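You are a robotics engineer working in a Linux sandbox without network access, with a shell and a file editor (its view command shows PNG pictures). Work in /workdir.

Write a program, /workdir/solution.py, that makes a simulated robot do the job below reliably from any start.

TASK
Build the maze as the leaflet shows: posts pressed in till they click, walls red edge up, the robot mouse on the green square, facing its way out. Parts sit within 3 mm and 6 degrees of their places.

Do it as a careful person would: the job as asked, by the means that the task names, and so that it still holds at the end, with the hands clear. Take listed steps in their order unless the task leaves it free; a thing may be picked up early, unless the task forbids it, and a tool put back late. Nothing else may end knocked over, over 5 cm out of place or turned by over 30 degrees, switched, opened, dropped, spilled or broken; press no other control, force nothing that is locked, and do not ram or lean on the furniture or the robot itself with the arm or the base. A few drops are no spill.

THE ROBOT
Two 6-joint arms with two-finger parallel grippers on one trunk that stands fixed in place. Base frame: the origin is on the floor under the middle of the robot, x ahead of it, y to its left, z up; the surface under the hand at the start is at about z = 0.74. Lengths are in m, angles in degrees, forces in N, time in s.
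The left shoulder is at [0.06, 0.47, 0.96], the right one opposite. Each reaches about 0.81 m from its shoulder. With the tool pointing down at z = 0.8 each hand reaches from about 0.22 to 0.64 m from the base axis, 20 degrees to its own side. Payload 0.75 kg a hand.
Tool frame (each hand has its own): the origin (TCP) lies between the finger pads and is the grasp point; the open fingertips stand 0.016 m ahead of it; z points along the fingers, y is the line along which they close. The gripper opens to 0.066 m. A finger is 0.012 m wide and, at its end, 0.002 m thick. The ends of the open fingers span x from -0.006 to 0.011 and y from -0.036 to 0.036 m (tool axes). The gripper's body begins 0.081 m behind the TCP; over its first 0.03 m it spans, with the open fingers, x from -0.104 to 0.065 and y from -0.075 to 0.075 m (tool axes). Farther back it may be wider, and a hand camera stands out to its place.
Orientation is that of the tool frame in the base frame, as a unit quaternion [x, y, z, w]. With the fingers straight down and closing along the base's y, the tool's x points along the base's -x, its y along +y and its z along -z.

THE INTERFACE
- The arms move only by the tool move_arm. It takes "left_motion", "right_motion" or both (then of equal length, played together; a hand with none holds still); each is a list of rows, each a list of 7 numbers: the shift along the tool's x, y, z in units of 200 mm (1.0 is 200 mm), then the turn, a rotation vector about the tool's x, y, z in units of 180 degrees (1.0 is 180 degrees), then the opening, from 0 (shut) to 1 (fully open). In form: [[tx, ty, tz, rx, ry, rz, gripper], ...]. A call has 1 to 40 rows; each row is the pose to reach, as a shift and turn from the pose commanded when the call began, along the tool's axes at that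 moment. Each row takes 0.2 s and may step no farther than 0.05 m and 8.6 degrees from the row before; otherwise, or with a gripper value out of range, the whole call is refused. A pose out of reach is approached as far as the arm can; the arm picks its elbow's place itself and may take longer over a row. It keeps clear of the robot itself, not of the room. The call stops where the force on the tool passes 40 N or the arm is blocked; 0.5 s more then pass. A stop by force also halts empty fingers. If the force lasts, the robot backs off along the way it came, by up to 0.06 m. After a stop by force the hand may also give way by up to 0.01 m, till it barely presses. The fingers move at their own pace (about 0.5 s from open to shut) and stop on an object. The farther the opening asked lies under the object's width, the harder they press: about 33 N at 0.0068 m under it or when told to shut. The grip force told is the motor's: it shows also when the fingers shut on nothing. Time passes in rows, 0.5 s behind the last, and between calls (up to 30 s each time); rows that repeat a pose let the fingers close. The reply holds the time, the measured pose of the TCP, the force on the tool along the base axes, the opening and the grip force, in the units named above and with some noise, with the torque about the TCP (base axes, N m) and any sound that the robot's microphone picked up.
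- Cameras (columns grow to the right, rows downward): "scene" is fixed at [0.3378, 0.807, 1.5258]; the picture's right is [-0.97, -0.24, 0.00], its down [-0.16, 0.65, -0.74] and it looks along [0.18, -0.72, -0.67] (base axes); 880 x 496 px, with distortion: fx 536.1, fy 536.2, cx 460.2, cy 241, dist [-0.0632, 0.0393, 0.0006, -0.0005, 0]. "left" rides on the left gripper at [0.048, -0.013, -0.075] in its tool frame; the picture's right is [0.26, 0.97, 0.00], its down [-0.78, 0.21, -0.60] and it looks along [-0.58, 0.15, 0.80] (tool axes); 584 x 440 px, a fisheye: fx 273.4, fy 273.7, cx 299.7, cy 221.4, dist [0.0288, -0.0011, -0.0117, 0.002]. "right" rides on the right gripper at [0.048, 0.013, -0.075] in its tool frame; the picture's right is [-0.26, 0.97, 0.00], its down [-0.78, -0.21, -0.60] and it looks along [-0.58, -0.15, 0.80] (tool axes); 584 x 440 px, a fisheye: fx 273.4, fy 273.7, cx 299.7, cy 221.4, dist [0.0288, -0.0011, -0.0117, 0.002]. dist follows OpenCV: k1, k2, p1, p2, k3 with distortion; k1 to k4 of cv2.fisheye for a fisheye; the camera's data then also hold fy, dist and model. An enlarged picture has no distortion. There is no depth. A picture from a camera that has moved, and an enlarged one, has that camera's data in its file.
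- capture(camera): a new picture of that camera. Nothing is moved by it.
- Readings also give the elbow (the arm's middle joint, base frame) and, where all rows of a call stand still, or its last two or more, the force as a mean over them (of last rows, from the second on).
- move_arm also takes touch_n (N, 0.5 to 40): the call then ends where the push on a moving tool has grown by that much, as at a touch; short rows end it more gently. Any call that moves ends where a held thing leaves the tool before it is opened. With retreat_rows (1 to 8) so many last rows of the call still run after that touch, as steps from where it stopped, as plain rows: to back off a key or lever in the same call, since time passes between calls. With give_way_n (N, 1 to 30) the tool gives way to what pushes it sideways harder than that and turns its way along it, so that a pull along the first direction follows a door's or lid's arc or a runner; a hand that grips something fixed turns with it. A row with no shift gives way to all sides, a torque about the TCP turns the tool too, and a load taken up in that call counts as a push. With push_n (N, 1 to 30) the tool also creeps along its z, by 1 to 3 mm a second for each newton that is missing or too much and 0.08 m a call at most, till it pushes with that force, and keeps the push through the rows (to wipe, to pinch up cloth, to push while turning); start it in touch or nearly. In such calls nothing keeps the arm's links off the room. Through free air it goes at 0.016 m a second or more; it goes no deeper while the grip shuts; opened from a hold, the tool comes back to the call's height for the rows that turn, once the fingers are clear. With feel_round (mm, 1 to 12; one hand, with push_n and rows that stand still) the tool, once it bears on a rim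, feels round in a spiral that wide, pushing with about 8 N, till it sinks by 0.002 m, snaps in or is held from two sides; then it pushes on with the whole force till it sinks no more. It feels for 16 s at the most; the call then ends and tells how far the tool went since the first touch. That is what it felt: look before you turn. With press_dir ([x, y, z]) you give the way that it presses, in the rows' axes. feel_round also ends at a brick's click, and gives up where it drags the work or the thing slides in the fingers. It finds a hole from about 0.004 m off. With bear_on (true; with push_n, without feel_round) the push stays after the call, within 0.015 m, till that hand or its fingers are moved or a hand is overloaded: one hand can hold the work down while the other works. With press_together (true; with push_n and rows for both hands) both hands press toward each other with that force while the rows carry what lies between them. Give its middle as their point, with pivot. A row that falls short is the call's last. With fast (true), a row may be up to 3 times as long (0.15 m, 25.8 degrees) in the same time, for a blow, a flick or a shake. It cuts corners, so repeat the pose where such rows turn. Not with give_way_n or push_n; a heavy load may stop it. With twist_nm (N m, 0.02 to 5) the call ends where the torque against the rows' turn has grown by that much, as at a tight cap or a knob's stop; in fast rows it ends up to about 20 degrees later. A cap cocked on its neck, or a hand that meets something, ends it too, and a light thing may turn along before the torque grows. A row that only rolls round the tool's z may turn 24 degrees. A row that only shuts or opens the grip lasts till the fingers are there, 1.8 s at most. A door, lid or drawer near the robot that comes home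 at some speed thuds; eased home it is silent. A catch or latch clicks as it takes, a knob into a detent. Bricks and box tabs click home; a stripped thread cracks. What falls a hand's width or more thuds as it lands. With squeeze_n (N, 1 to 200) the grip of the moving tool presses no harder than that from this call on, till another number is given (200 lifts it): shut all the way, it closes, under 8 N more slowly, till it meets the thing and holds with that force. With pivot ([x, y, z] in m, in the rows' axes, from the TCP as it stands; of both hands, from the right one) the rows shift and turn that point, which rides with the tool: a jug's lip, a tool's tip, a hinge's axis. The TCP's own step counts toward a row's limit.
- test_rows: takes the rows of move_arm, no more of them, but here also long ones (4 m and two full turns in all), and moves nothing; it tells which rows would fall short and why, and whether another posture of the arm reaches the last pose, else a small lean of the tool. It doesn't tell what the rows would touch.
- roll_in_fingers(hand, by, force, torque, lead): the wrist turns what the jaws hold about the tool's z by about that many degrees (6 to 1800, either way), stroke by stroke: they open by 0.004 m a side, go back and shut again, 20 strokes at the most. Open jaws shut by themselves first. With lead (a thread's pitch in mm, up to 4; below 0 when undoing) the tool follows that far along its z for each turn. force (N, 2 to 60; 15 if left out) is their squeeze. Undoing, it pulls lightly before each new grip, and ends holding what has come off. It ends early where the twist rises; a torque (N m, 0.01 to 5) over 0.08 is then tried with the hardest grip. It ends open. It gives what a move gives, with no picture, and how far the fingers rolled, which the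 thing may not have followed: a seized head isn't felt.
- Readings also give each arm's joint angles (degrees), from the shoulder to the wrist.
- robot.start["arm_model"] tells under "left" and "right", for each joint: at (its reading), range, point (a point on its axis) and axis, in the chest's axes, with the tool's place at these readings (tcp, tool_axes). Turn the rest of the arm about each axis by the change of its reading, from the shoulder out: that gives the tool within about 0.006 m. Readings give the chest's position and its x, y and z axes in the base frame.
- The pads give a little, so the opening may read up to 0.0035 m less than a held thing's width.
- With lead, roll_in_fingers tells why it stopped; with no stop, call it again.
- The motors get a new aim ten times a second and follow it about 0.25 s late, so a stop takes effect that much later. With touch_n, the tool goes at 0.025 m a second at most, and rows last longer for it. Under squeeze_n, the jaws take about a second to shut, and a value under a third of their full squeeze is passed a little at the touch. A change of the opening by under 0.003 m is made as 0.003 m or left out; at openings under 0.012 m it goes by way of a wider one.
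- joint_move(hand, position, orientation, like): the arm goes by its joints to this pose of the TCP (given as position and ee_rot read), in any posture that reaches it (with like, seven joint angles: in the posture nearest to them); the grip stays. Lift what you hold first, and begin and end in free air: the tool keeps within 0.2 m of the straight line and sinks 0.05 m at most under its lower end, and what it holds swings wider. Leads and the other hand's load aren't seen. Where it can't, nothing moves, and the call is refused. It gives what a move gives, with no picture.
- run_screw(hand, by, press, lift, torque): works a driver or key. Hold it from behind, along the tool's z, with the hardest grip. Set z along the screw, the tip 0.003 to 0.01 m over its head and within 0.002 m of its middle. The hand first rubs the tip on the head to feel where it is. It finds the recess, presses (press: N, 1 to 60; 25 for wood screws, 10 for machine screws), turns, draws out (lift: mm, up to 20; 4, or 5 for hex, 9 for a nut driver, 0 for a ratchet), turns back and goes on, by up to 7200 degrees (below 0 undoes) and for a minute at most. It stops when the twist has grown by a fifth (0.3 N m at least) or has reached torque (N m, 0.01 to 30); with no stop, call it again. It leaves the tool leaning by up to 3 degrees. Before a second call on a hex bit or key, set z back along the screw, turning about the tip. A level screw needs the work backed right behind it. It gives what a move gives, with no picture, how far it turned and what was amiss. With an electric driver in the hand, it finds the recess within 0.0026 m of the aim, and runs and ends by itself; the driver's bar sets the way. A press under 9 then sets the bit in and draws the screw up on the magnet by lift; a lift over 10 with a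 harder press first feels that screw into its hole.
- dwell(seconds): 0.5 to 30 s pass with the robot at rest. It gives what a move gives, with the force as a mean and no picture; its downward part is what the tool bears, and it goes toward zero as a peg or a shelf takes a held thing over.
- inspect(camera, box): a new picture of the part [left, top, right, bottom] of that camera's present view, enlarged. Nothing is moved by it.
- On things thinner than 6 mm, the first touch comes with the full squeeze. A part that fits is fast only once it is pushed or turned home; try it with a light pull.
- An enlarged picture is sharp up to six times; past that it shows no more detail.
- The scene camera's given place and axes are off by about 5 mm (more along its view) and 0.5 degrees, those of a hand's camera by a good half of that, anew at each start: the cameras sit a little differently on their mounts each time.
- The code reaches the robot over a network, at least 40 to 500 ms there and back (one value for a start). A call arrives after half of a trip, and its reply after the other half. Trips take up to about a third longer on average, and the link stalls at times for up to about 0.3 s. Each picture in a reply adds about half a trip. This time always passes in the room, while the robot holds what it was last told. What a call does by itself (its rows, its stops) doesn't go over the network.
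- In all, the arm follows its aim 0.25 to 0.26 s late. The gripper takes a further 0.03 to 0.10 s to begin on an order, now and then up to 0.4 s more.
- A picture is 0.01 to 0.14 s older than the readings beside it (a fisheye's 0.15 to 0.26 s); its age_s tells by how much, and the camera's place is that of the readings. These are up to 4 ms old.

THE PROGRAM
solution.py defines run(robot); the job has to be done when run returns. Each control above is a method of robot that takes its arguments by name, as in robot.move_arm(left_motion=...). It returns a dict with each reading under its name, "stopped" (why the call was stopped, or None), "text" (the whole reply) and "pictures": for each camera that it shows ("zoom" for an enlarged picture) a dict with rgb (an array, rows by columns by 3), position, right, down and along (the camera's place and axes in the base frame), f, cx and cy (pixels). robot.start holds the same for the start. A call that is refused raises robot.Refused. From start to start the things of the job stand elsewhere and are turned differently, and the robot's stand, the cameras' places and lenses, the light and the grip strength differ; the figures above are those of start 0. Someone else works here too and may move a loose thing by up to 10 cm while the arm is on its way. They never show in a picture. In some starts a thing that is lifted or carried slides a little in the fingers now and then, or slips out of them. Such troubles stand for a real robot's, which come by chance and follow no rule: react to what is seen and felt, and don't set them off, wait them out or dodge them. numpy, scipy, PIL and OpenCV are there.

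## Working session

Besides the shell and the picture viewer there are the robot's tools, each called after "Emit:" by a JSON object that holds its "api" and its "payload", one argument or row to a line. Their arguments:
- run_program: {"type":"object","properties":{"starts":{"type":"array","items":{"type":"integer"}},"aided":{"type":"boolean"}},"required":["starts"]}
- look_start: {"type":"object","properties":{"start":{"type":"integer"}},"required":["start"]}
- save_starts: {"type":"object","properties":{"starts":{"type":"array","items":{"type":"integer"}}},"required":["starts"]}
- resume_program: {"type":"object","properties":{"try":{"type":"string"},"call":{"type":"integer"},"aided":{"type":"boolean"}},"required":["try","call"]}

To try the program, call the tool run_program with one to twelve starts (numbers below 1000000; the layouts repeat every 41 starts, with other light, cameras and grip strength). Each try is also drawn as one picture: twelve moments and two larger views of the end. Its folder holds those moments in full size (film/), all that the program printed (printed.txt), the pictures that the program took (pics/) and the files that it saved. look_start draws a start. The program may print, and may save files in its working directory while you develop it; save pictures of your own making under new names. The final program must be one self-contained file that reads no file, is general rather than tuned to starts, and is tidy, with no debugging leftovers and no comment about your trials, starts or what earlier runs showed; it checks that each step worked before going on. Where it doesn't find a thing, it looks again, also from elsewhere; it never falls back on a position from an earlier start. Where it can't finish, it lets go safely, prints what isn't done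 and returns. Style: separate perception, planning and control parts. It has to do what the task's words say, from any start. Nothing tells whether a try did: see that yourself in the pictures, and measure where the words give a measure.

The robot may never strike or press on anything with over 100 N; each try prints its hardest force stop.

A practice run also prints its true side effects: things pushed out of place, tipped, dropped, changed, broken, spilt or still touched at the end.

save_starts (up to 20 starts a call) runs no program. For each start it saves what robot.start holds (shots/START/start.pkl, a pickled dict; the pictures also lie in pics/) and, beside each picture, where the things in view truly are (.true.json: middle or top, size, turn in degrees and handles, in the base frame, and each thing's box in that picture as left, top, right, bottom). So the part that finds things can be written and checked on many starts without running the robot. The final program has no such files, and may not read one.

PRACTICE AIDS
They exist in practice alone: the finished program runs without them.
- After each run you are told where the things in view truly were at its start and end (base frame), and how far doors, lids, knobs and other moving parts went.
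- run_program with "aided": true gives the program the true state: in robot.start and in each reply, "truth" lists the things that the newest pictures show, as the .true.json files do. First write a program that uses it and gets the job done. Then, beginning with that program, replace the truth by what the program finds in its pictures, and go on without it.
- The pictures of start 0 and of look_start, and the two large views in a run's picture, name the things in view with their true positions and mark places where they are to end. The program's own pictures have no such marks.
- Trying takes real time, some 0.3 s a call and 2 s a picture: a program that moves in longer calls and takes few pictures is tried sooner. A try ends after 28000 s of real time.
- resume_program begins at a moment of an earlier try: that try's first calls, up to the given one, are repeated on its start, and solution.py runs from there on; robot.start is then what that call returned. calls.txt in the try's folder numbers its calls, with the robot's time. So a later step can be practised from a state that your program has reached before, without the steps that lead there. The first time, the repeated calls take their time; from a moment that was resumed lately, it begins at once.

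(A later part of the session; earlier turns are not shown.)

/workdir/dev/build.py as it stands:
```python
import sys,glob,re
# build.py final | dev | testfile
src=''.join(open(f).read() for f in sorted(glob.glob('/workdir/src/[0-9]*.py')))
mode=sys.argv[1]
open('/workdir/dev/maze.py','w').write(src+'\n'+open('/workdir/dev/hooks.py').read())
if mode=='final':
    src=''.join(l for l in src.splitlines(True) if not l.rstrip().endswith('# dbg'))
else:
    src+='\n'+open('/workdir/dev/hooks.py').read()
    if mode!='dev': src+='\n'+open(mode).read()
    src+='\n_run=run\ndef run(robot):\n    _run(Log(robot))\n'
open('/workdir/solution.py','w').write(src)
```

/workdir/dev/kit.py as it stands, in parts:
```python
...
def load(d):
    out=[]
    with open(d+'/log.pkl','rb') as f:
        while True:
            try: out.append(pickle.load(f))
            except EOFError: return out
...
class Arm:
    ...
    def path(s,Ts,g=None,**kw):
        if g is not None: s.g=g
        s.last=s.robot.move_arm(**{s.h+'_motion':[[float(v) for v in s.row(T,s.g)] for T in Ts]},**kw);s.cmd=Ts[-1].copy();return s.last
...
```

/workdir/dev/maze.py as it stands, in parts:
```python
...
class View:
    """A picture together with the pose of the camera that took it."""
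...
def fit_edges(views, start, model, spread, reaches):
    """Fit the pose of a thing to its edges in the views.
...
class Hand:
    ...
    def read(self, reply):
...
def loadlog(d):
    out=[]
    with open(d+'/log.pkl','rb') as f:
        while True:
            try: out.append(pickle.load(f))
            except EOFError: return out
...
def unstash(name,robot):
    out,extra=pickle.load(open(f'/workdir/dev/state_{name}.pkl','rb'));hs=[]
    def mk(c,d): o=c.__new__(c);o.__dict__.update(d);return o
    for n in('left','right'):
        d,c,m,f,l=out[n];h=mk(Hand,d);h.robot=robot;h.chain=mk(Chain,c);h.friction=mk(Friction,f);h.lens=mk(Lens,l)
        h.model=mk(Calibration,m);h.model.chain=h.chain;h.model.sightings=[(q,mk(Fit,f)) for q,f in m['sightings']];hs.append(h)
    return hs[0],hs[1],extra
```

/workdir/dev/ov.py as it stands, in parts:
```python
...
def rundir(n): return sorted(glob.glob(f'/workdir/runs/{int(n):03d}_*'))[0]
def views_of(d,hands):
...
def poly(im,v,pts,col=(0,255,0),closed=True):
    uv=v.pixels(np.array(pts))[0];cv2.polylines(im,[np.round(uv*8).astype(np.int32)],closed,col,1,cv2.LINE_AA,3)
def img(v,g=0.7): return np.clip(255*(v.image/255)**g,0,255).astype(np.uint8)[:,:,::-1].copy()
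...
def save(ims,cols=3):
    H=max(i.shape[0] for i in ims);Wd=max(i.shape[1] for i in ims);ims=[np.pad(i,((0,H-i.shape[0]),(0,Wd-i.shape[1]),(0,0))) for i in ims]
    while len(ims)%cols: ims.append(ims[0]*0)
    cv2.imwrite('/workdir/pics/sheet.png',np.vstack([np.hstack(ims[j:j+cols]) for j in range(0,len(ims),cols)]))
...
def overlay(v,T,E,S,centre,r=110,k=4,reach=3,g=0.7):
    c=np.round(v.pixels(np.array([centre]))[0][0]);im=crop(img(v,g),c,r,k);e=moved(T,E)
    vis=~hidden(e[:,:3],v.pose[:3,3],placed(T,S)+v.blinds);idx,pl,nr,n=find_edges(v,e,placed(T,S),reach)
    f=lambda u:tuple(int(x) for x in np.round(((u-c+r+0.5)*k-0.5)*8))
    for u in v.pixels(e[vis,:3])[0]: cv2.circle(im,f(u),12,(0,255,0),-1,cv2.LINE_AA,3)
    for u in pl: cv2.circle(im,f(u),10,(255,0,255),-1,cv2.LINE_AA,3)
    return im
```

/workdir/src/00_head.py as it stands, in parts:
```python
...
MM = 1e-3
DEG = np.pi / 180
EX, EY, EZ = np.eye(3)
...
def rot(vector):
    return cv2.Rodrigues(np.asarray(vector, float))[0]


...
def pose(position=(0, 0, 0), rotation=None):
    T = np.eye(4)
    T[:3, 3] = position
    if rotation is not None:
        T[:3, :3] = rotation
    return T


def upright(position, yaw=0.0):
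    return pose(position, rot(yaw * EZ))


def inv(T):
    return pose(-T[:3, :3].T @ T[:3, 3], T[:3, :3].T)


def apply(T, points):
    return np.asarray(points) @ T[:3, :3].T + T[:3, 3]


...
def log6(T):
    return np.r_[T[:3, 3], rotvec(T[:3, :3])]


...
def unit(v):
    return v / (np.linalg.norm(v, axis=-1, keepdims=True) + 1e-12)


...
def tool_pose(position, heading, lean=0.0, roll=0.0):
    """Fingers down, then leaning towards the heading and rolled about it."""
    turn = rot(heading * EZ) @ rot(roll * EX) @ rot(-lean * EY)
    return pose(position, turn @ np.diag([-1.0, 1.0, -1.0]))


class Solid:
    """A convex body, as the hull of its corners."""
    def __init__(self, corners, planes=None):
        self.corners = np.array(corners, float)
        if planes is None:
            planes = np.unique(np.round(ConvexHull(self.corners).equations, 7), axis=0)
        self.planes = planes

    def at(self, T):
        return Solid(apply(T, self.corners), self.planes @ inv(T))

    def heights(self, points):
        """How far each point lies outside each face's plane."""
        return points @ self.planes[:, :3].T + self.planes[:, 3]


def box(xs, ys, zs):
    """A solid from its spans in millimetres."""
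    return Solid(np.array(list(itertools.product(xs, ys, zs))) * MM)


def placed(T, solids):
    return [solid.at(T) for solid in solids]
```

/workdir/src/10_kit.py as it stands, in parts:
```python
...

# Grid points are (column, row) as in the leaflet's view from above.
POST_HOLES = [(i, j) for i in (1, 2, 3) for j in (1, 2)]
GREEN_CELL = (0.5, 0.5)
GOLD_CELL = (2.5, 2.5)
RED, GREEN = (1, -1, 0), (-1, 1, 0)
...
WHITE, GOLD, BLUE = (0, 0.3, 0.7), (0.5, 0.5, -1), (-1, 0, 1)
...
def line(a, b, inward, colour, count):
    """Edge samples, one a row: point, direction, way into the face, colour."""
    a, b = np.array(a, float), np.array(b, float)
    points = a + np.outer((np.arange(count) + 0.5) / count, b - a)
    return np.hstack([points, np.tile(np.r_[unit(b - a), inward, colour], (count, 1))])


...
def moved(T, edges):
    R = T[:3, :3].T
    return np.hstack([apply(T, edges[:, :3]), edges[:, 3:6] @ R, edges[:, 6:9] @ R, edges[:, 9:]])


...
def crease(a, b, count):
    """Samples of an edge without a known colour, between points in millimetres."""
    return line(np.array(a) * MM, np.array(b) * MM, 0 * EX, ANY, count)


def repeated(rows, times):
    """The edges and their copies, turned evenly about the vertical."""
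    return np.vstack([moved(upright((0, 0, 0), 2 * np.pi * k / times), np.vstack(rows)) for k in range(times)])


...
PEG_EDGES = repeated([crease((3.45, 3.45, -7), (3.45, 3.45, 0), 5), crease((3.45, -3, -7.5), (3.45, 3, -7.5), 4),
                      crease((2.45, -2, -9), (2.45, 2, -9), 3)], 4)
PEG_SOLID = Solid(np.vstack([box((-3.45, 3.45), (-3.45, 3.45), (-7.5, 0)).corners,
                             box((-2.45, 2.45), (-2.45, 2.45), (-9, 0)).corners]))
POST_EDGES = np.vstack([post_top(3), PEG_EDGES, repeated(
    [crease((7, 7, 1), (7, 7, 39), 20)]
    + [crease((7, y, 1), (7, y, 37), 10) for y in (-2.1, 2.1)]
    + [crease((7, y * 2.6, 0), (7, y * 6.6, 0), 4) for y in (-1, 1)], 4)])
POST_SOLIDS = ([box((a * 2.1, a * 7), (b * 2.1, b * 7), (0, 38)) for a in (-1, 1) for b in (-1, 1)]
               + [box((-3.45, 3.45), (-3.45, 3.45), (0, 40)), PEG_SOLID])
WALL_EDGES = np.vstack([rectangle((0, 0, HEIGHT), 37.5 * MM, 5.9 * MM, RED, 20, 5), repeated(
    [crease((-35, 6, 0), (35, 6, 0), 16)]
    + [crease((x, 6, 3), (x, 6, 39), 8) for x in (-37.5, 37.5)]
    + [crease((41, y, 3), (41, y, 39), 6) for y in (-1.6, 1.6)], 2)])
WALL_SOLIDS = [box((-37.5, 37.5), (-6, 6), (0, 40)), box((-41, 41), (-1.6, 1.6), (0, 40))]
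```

View /workdir/pics/m9.png

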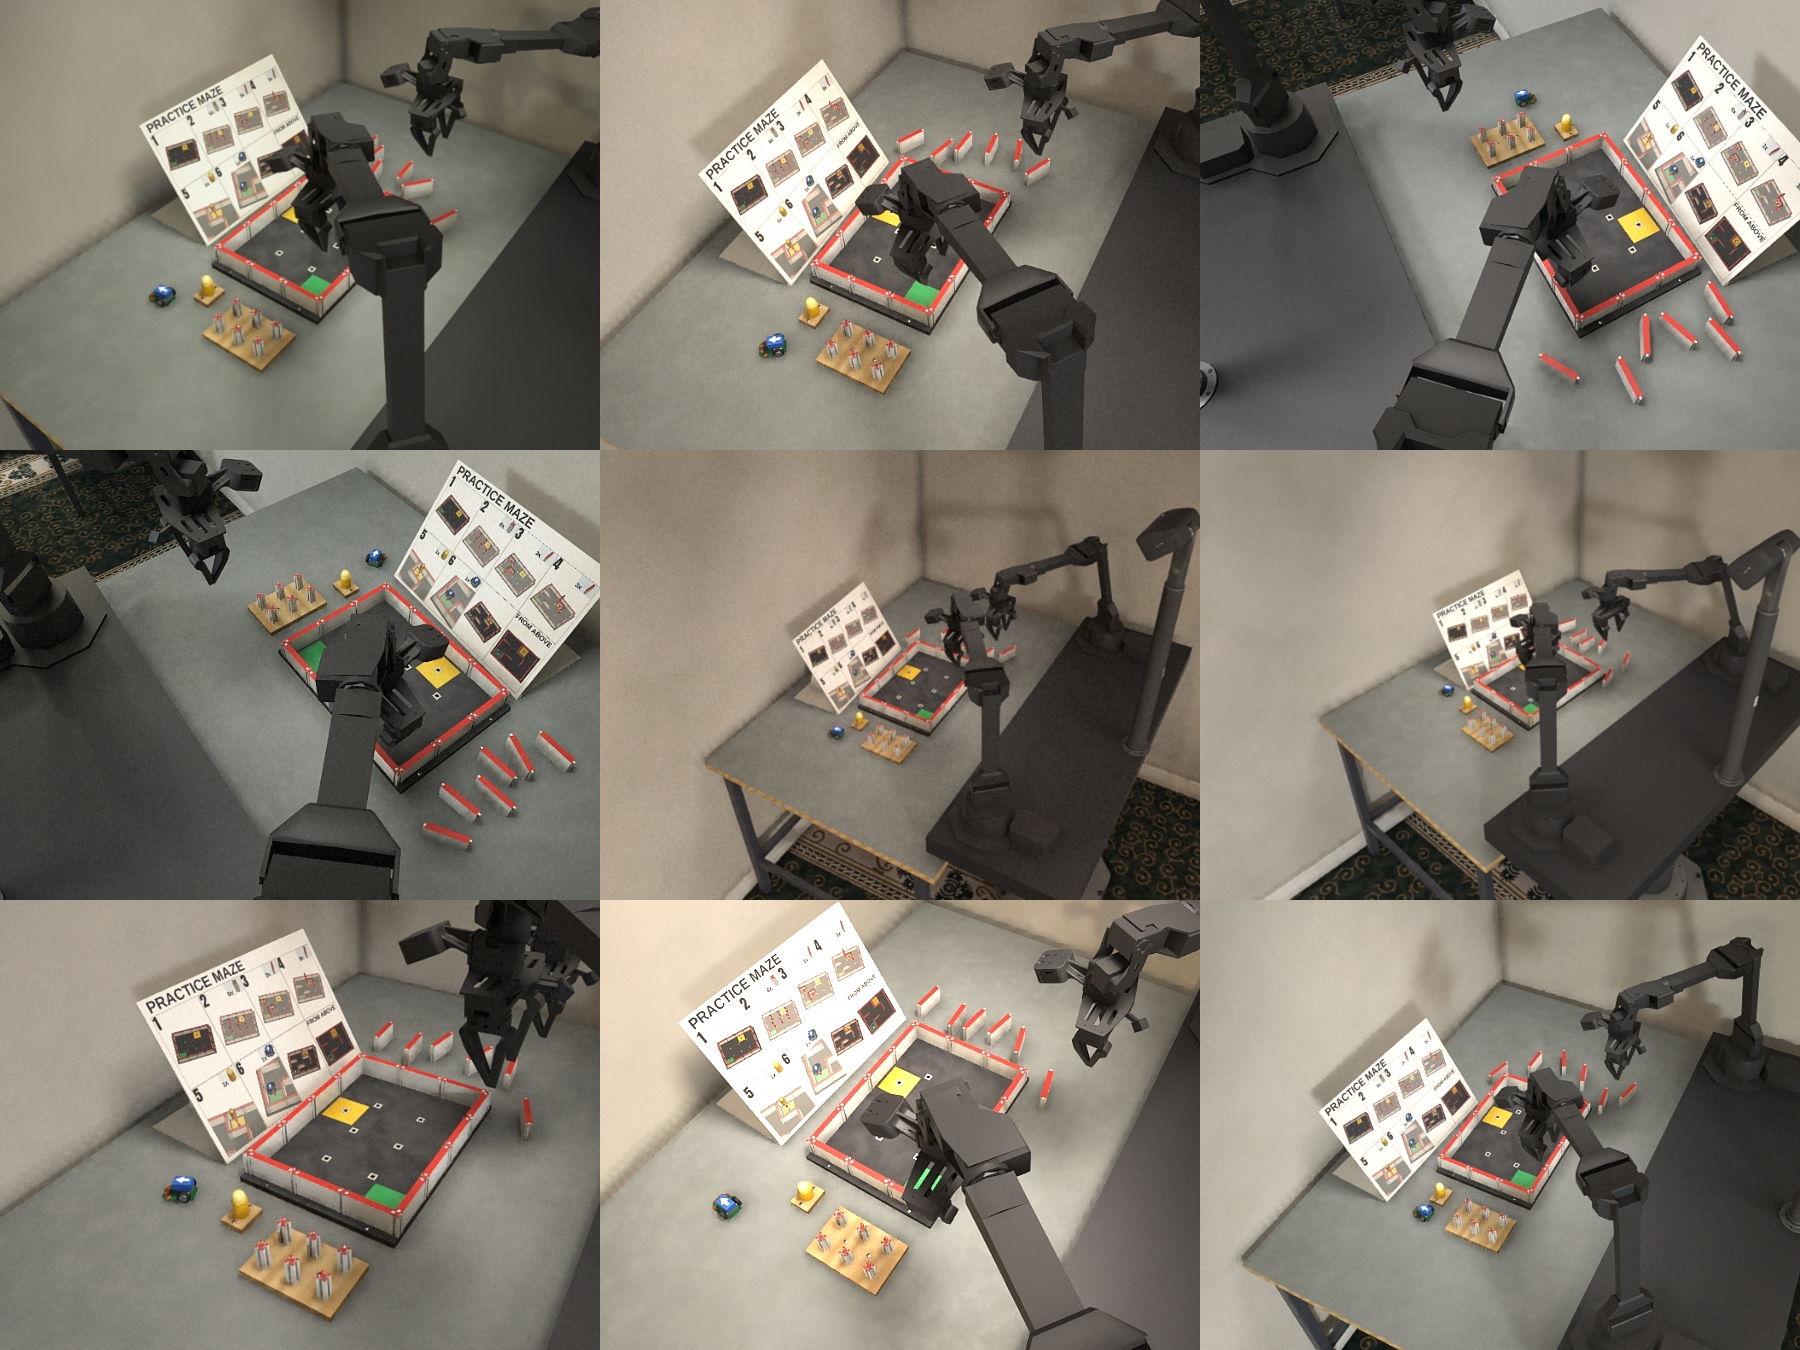

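```bash
cd /workdir && cat > dev/m3.py <<'E'
exec(open('/workdir/dev/ov.py').read())
ims=[]
for s in (11,13,0):
    st=pickle.load(open(f'/workdir/shots/{s}/start.pkl','rb'));v=View(st['pictures']['scene']);im=img(v,0.5)
    for x,z,c in((0.2,0.833,(0,255,0)),(0.23,0.833,(255,0,0)),(0.2,0.74,(0,0,255))):
        poly(im,v,[(x,y,z) for y in np.linspace(-.6,.6,20)],c,False)
    poly(im,v,[(0.74,-.2,.74),(0.74,.2,.74),(0.86,.2,1.0),(0.86,-.2,1.0)],(0,255,255))
    ims.append(im)
save(ims,2)
E
python3 dev/m3.py; python3 - <<'E'
import pickle,sys
sys.path.insert(0,'/workdir/dev')
from maze import *
for e in loadlog('/workdir/runs/035_start0'):
    if e[0]!='keep':
        for t in e[2].get('truth',[]):
            if t['name']=='leaflet': print(t);raise SystemExit
E
```

```text
{'name': 'leaflet', 'centre': [0.85, 0.022, 0.873], 'size': [0.42, 0.193, 0.265], 'yaw': -93.0, 'tilt': 0, 'foot_top_z': [0.74, 1.005]}
```

View /workdir/pics/sheet.png

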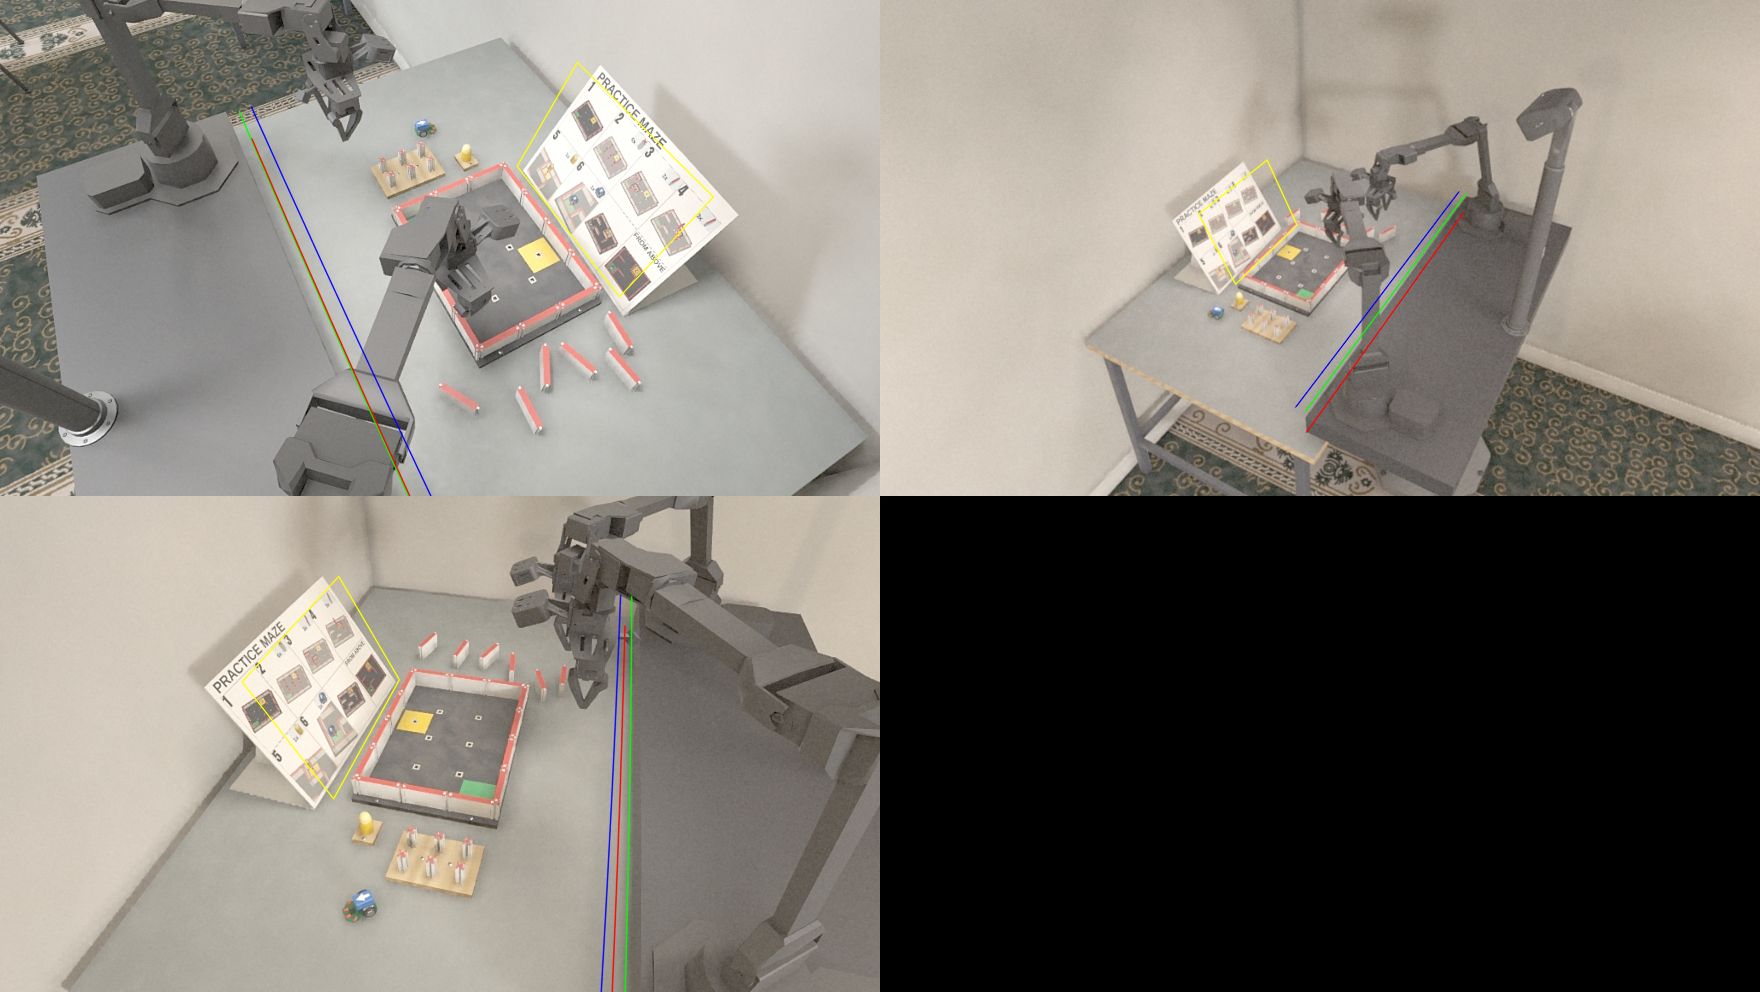

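```bash
cd /workdir && python3 - <<'E'
import re
p='src/00_head.py';s=open(p).read()
s=s.replace('''        self.planes = planes

''','''        self.planes = planes
        self.low, self.high = self.corners.min(0), self.corners.max(0)

''')
s+='''

def cylinder(radius, zs):
    """An upright solid from its radius and span in millimetres."""
    angles = np.arange(0, 360, 22.5) * DEG
    return Solid(np.array([(radius * np.cos(a), radius * np.sin(a), z) for a in angles for z in zs]) * MM)


def skin(corners, counts):
    """Points all over a body with eight corners, given in the order of box."""
    shares = np.array([share for share in itertools.product(*(np.linspace(0, 1, n) for n in counts))
                       if 0 in share or 1 in share])
    weights = [np.where(corner, shares, 1 - shares).prod(1) for corner in itertools.product((0, 1), repeat=3)]
    return np.transpose(weights) @ corners


def distances(points, solids, limit):
    """How far each point is at least from the solids, up to a limit."""
    result = np.full(len(points), limit)
    low, high = points.min(0, initial=9) - limit, points.max(0, initial=-9) + limit
    x, y, z = points.T.copy()
    for solid in solids:
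        if (solid.low < high).all() and (solid.high > low).all():
            a, b = solid.low - limit, solid.high + limit
            near = np.flatnonzero((x > a[0]) & (x < b[0]) & (y > a[1]) & (y < b[1]) & (z > a[2]) & (z < b[2]))
            result[near] = np.minimum(result[near], solid.heights(points[near]).max(1))
    return result
'''
open(p,'w').write(s)
p='src/10_kit.py';s=open(p).read()
s=s.replace('''# Grid points are (column, row) as in the leaflet's view from above.
POST_HOLES = [(i, j) for i in (1, 2, 3) for j in (1, 2)]
''','''# Grid points are (column, row) as in the leaflet's view from above.  Within a
# step the far places come first, since the hands reach over the near ones.
POST_HOLES = [(3, 2), (2, 2), (3, 1), (1, 2), (2, 1), (1, 1)]
WALL_LINES = [((0, 2), (1, 2)), ((1, 1), (2, 1)), ((1, 0), (1, 1)),
              ((2, 2), (2, 3)), ((2, 2), (3, 2)), ((3, 1), (3, 2))]
''')
s+='''

def ring(radius, z, count):
    """Samples of a level circle, in millimetres."""
    return repeated([crease((radius, -1, z), (radius, 1, z), 1)], count)


def outline(corners, z, colour, spacing):
    """Samples of a level, anticlockwise polygon of one colour, in millimetres."""
    corners = np.array([(x, y, z) for x, y in corners]) * MM
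    return np.vstack([line(a, b, unit(np.cross(EZ, b - a)), colour, int(np.linalg.norm(b - a) / (spacing * MM)))
                      for a, b in zip(corners, np.roll(corners, -1, 0))])


def mirrored(half):
    return half + [(x, -y) for x, y in half[::-1] if y]


def beacon_edges(eye):
    """The beacon is round, so its outline depends on where the eye is."""
    rows = [PEG_EDGES, ring(12, 0, 36), ring(12, 30, 36), ring(10, 30, 24)]
    for radius, low, high, count in ((12, 2, 28, 26), (10, 31, 37, 6)):
        for side in (-1, 1):
            angle = np.arctan2(eye[1], eye[0]) + side * np.arccos(min(1, radius * MM / np.hypot(*eye[:2])))
            rows.append(moved(upright((0, 0, 0), angle), crease((radius, 0, low), (radius, 0, high), count)))
    return np.vstack(rows)


BEACON_SOLIDS = [cylinder(12, (0, 30)), cylinder(10, (30, 44)), PEG_SOLID]
MOUSE_EDGES = np.vstack(
    [outline(mirrored([(-19, -2.6), (-9.3, -2.6), (-9.3, -7.5), (3, 0)]), 32, (1, 0.5, 0), 1.5),
     outline(mirrored([(-22.5, -9.5), (6.5, -9.5)]), 31.5, BLUE, 3),
     outline(mirrored([(-22.5, -9.5), (6.5, -9.5)]), 17.5, BLUE, 3),
     outline(mirrored([(-25, -14), (1, -14), (7, -19), (17, -19), (28, -10)]), 5, GREEN, 3)]
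    + [line((x * MM, y * MM, 19 * MM), (x * MM, y * MM, 30 * MM), -unit(np.array([x + 8, y, 0])), BLUE, 4)
       for x in (-22.5, 6.5) for y in (-9.5, 9.5)]
    + [moved(pose((-11.5 * MM, y * MM, 11.5 * MM), rot(90 * DEG * EX)), ring(6.8, 0, 12)) for y in (-20.6, 20.6)])
MOUSE_SOLIDS = ([box((-22.4, 6.4), (-9.4, 9.4), (17, 31.4)), box((-21, -2), (-13.5, 13.5), (5, 17)),
                 box((-25, 28), (-10, 10), (0, 5)), box((7, 24), (-17, 17), (2, 9))]
                + [cylinder(11.5, (-3, 3)).at(pose((-11.5 * MM, y * MM, 11.5 * MM), rot(90 * DEG * EX)))
                   for y in (-17.5, 17.5)])

# The fingers pinch with their very tips, at this point of the tool frame.
PINCH = np.array([3.2, 0, 15.5]) * MM


class Kind:
    """A sort of part: its looks, its shape and where it can be pinched.

    Its frame lies in the middle of its body's underside.  Each pinch is x and
    z in millimetres, the hand's heading, the width and how risky it is.
    """

    def __init__(self, name, count, edges, solids, turns, colour, mark, pinches):
        self.name, self.count, self.solids, self.colour = name, count, solids, colour
        self.edges = edges if callable(edges) else lambda eye: edges
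        self.mark = np.array(mark) * MM
        self.twins = np.array([upright((0, 0, 0), 2 * np.pi * k / turns) for k in range(turns)])
        points = np.vstack([solid.corners for solid in solids] + [self.edges(EX)[:, :3]])
        self.points = points[np.unique(np.round(points / (4 * MM)), axis=0, return_index=True)[1]]
        self.middle = (points.min(0) + points.max(0)) / 2
        self.pegged = PEG_SOLID in solids
        leans = np.arange(-180, 180, 5) * DEG
        self.grasps = np.array([tool_pose((x * MM, 0, z * MM), heading * DEG, lean) @ pose(-PINCH)
                                for x, z, heading, _, _ in pinches for lean in leans])
        self.widths = np.repeat([pinch[3] * MM for pinch in pinches], len(leans))
        self.risks = np.repeat([pinch[4] for pinch in pinches], len(leans))


POST = Kind("post", 6, POST_EDGES, POST_SOLIDS, 4, RED, (0, 0, 40),
            [(0, z, heading, width, risk + more) for heading, width, risk in ((0, 14, 0), (45, 19.8, 1))
             for z, more in ((30, 0), (20, 0.5), (8, 1))])
WALL = Kind("wall", 6, WALL_EDGES, WALL_SOLIDS, 2, RED, (0, 0, 40),
            [(x, z, 0, 12, (x / 31) ** 2) for x in (-31, -16, 0, 16, 31) for z in (31, 24)])
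BEACON = Kind("beacon", 1, beacon_edges, BEACON_SOLIDS, 4, GOLD, (0, 0, 20),
              [(0, z, heading, 24, 0) for heading in range(0, 90, 15) for z in (7, 16, 24)])
MOUSE = Kind("mouse", 1, MOUSE_EDGES, MOUSE_SOLIDS, 1, BLUE, (-8, 0, 32),
             [(x, 27, heading, 20, 0) for heading in (0, 180) for x in (-7, 0)]
             + [(-8, 25, heading, 30, 0.5) for heading in (90, 270)])
KINDS = [POST, WALL, BEACON, MOUSE]
'''
open(p,'w').write(s)
E
cat > dev/m4.py <<'E'
exec(open('/workdir/dev/ov.py').read())
class Rb: pass
L,R,_=unstash('cal0',Rb())
vs=views_of(rundir(33),{'left':L,'right':R})
ims=[]
def fp(kind,v,T):
    return fit_edges([v],T,lambda T,e:(kind.edges(apply(inv(T),e)),placed(T,kind.solids)),[.004]*3+[.03,.03,.1],(24,16,10,6))
for v in vs:
    T=upright((0.0365,0.4088,-0.012),40*DEG)@pose((0.008,0,0));f=fp(MOUSE,v,T);print(f.agree,f.seen,log6(f.pose)*1000)
    ims.append(overlay(v,f.pose,MOUSE_EDGES,MOUSE_SOLIDS,apply(f.pose,MOUSE.middle),290,1,6,1.0))
v=views_of(rundir(32),{'left':L,'right':R})[4]
f=fp(BEACON,v,pose((.085,.265,0)));print(f.agree,f.seen,log6(f.pose)*1000)
ims.append(overlay(v,f.pose,beacon_edges(apply(inv(f.pose),v.pose[:3,3])),BEACON_SOLIDS,apply(f.pose,BEACON.middle),290,1,6,1.0))
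save(ims)
print([(k.name,len(k.grasps),len(k.points)) for k in KINDS])
E
python3 dev/build.py dev && python3 dev/m4.py
```

```text
90 133 [ 41.66 414.81 -11.96  17.83   3.37 702.6 ]
73 130 [ 42.28 414.17 -11.67  19.19   8.52 699.85]
77 101 [ 41.24 410.63 -10.25  -2.22   8.37 700.84]
71 121 [ 44.16 414.35 -10.61  -0.67   2.41 708.29]
75 119 [ 41.14 415.9  -11.99  11.75   0.86 680.54]
104 132 [ 85.41 265.69  -0.52  -1.29  -8.25  15.72]
[('post', 432, 156), ('wall', 720, 128), ('beacon', 1296, 106), ('mouse', 432, 217)]
```

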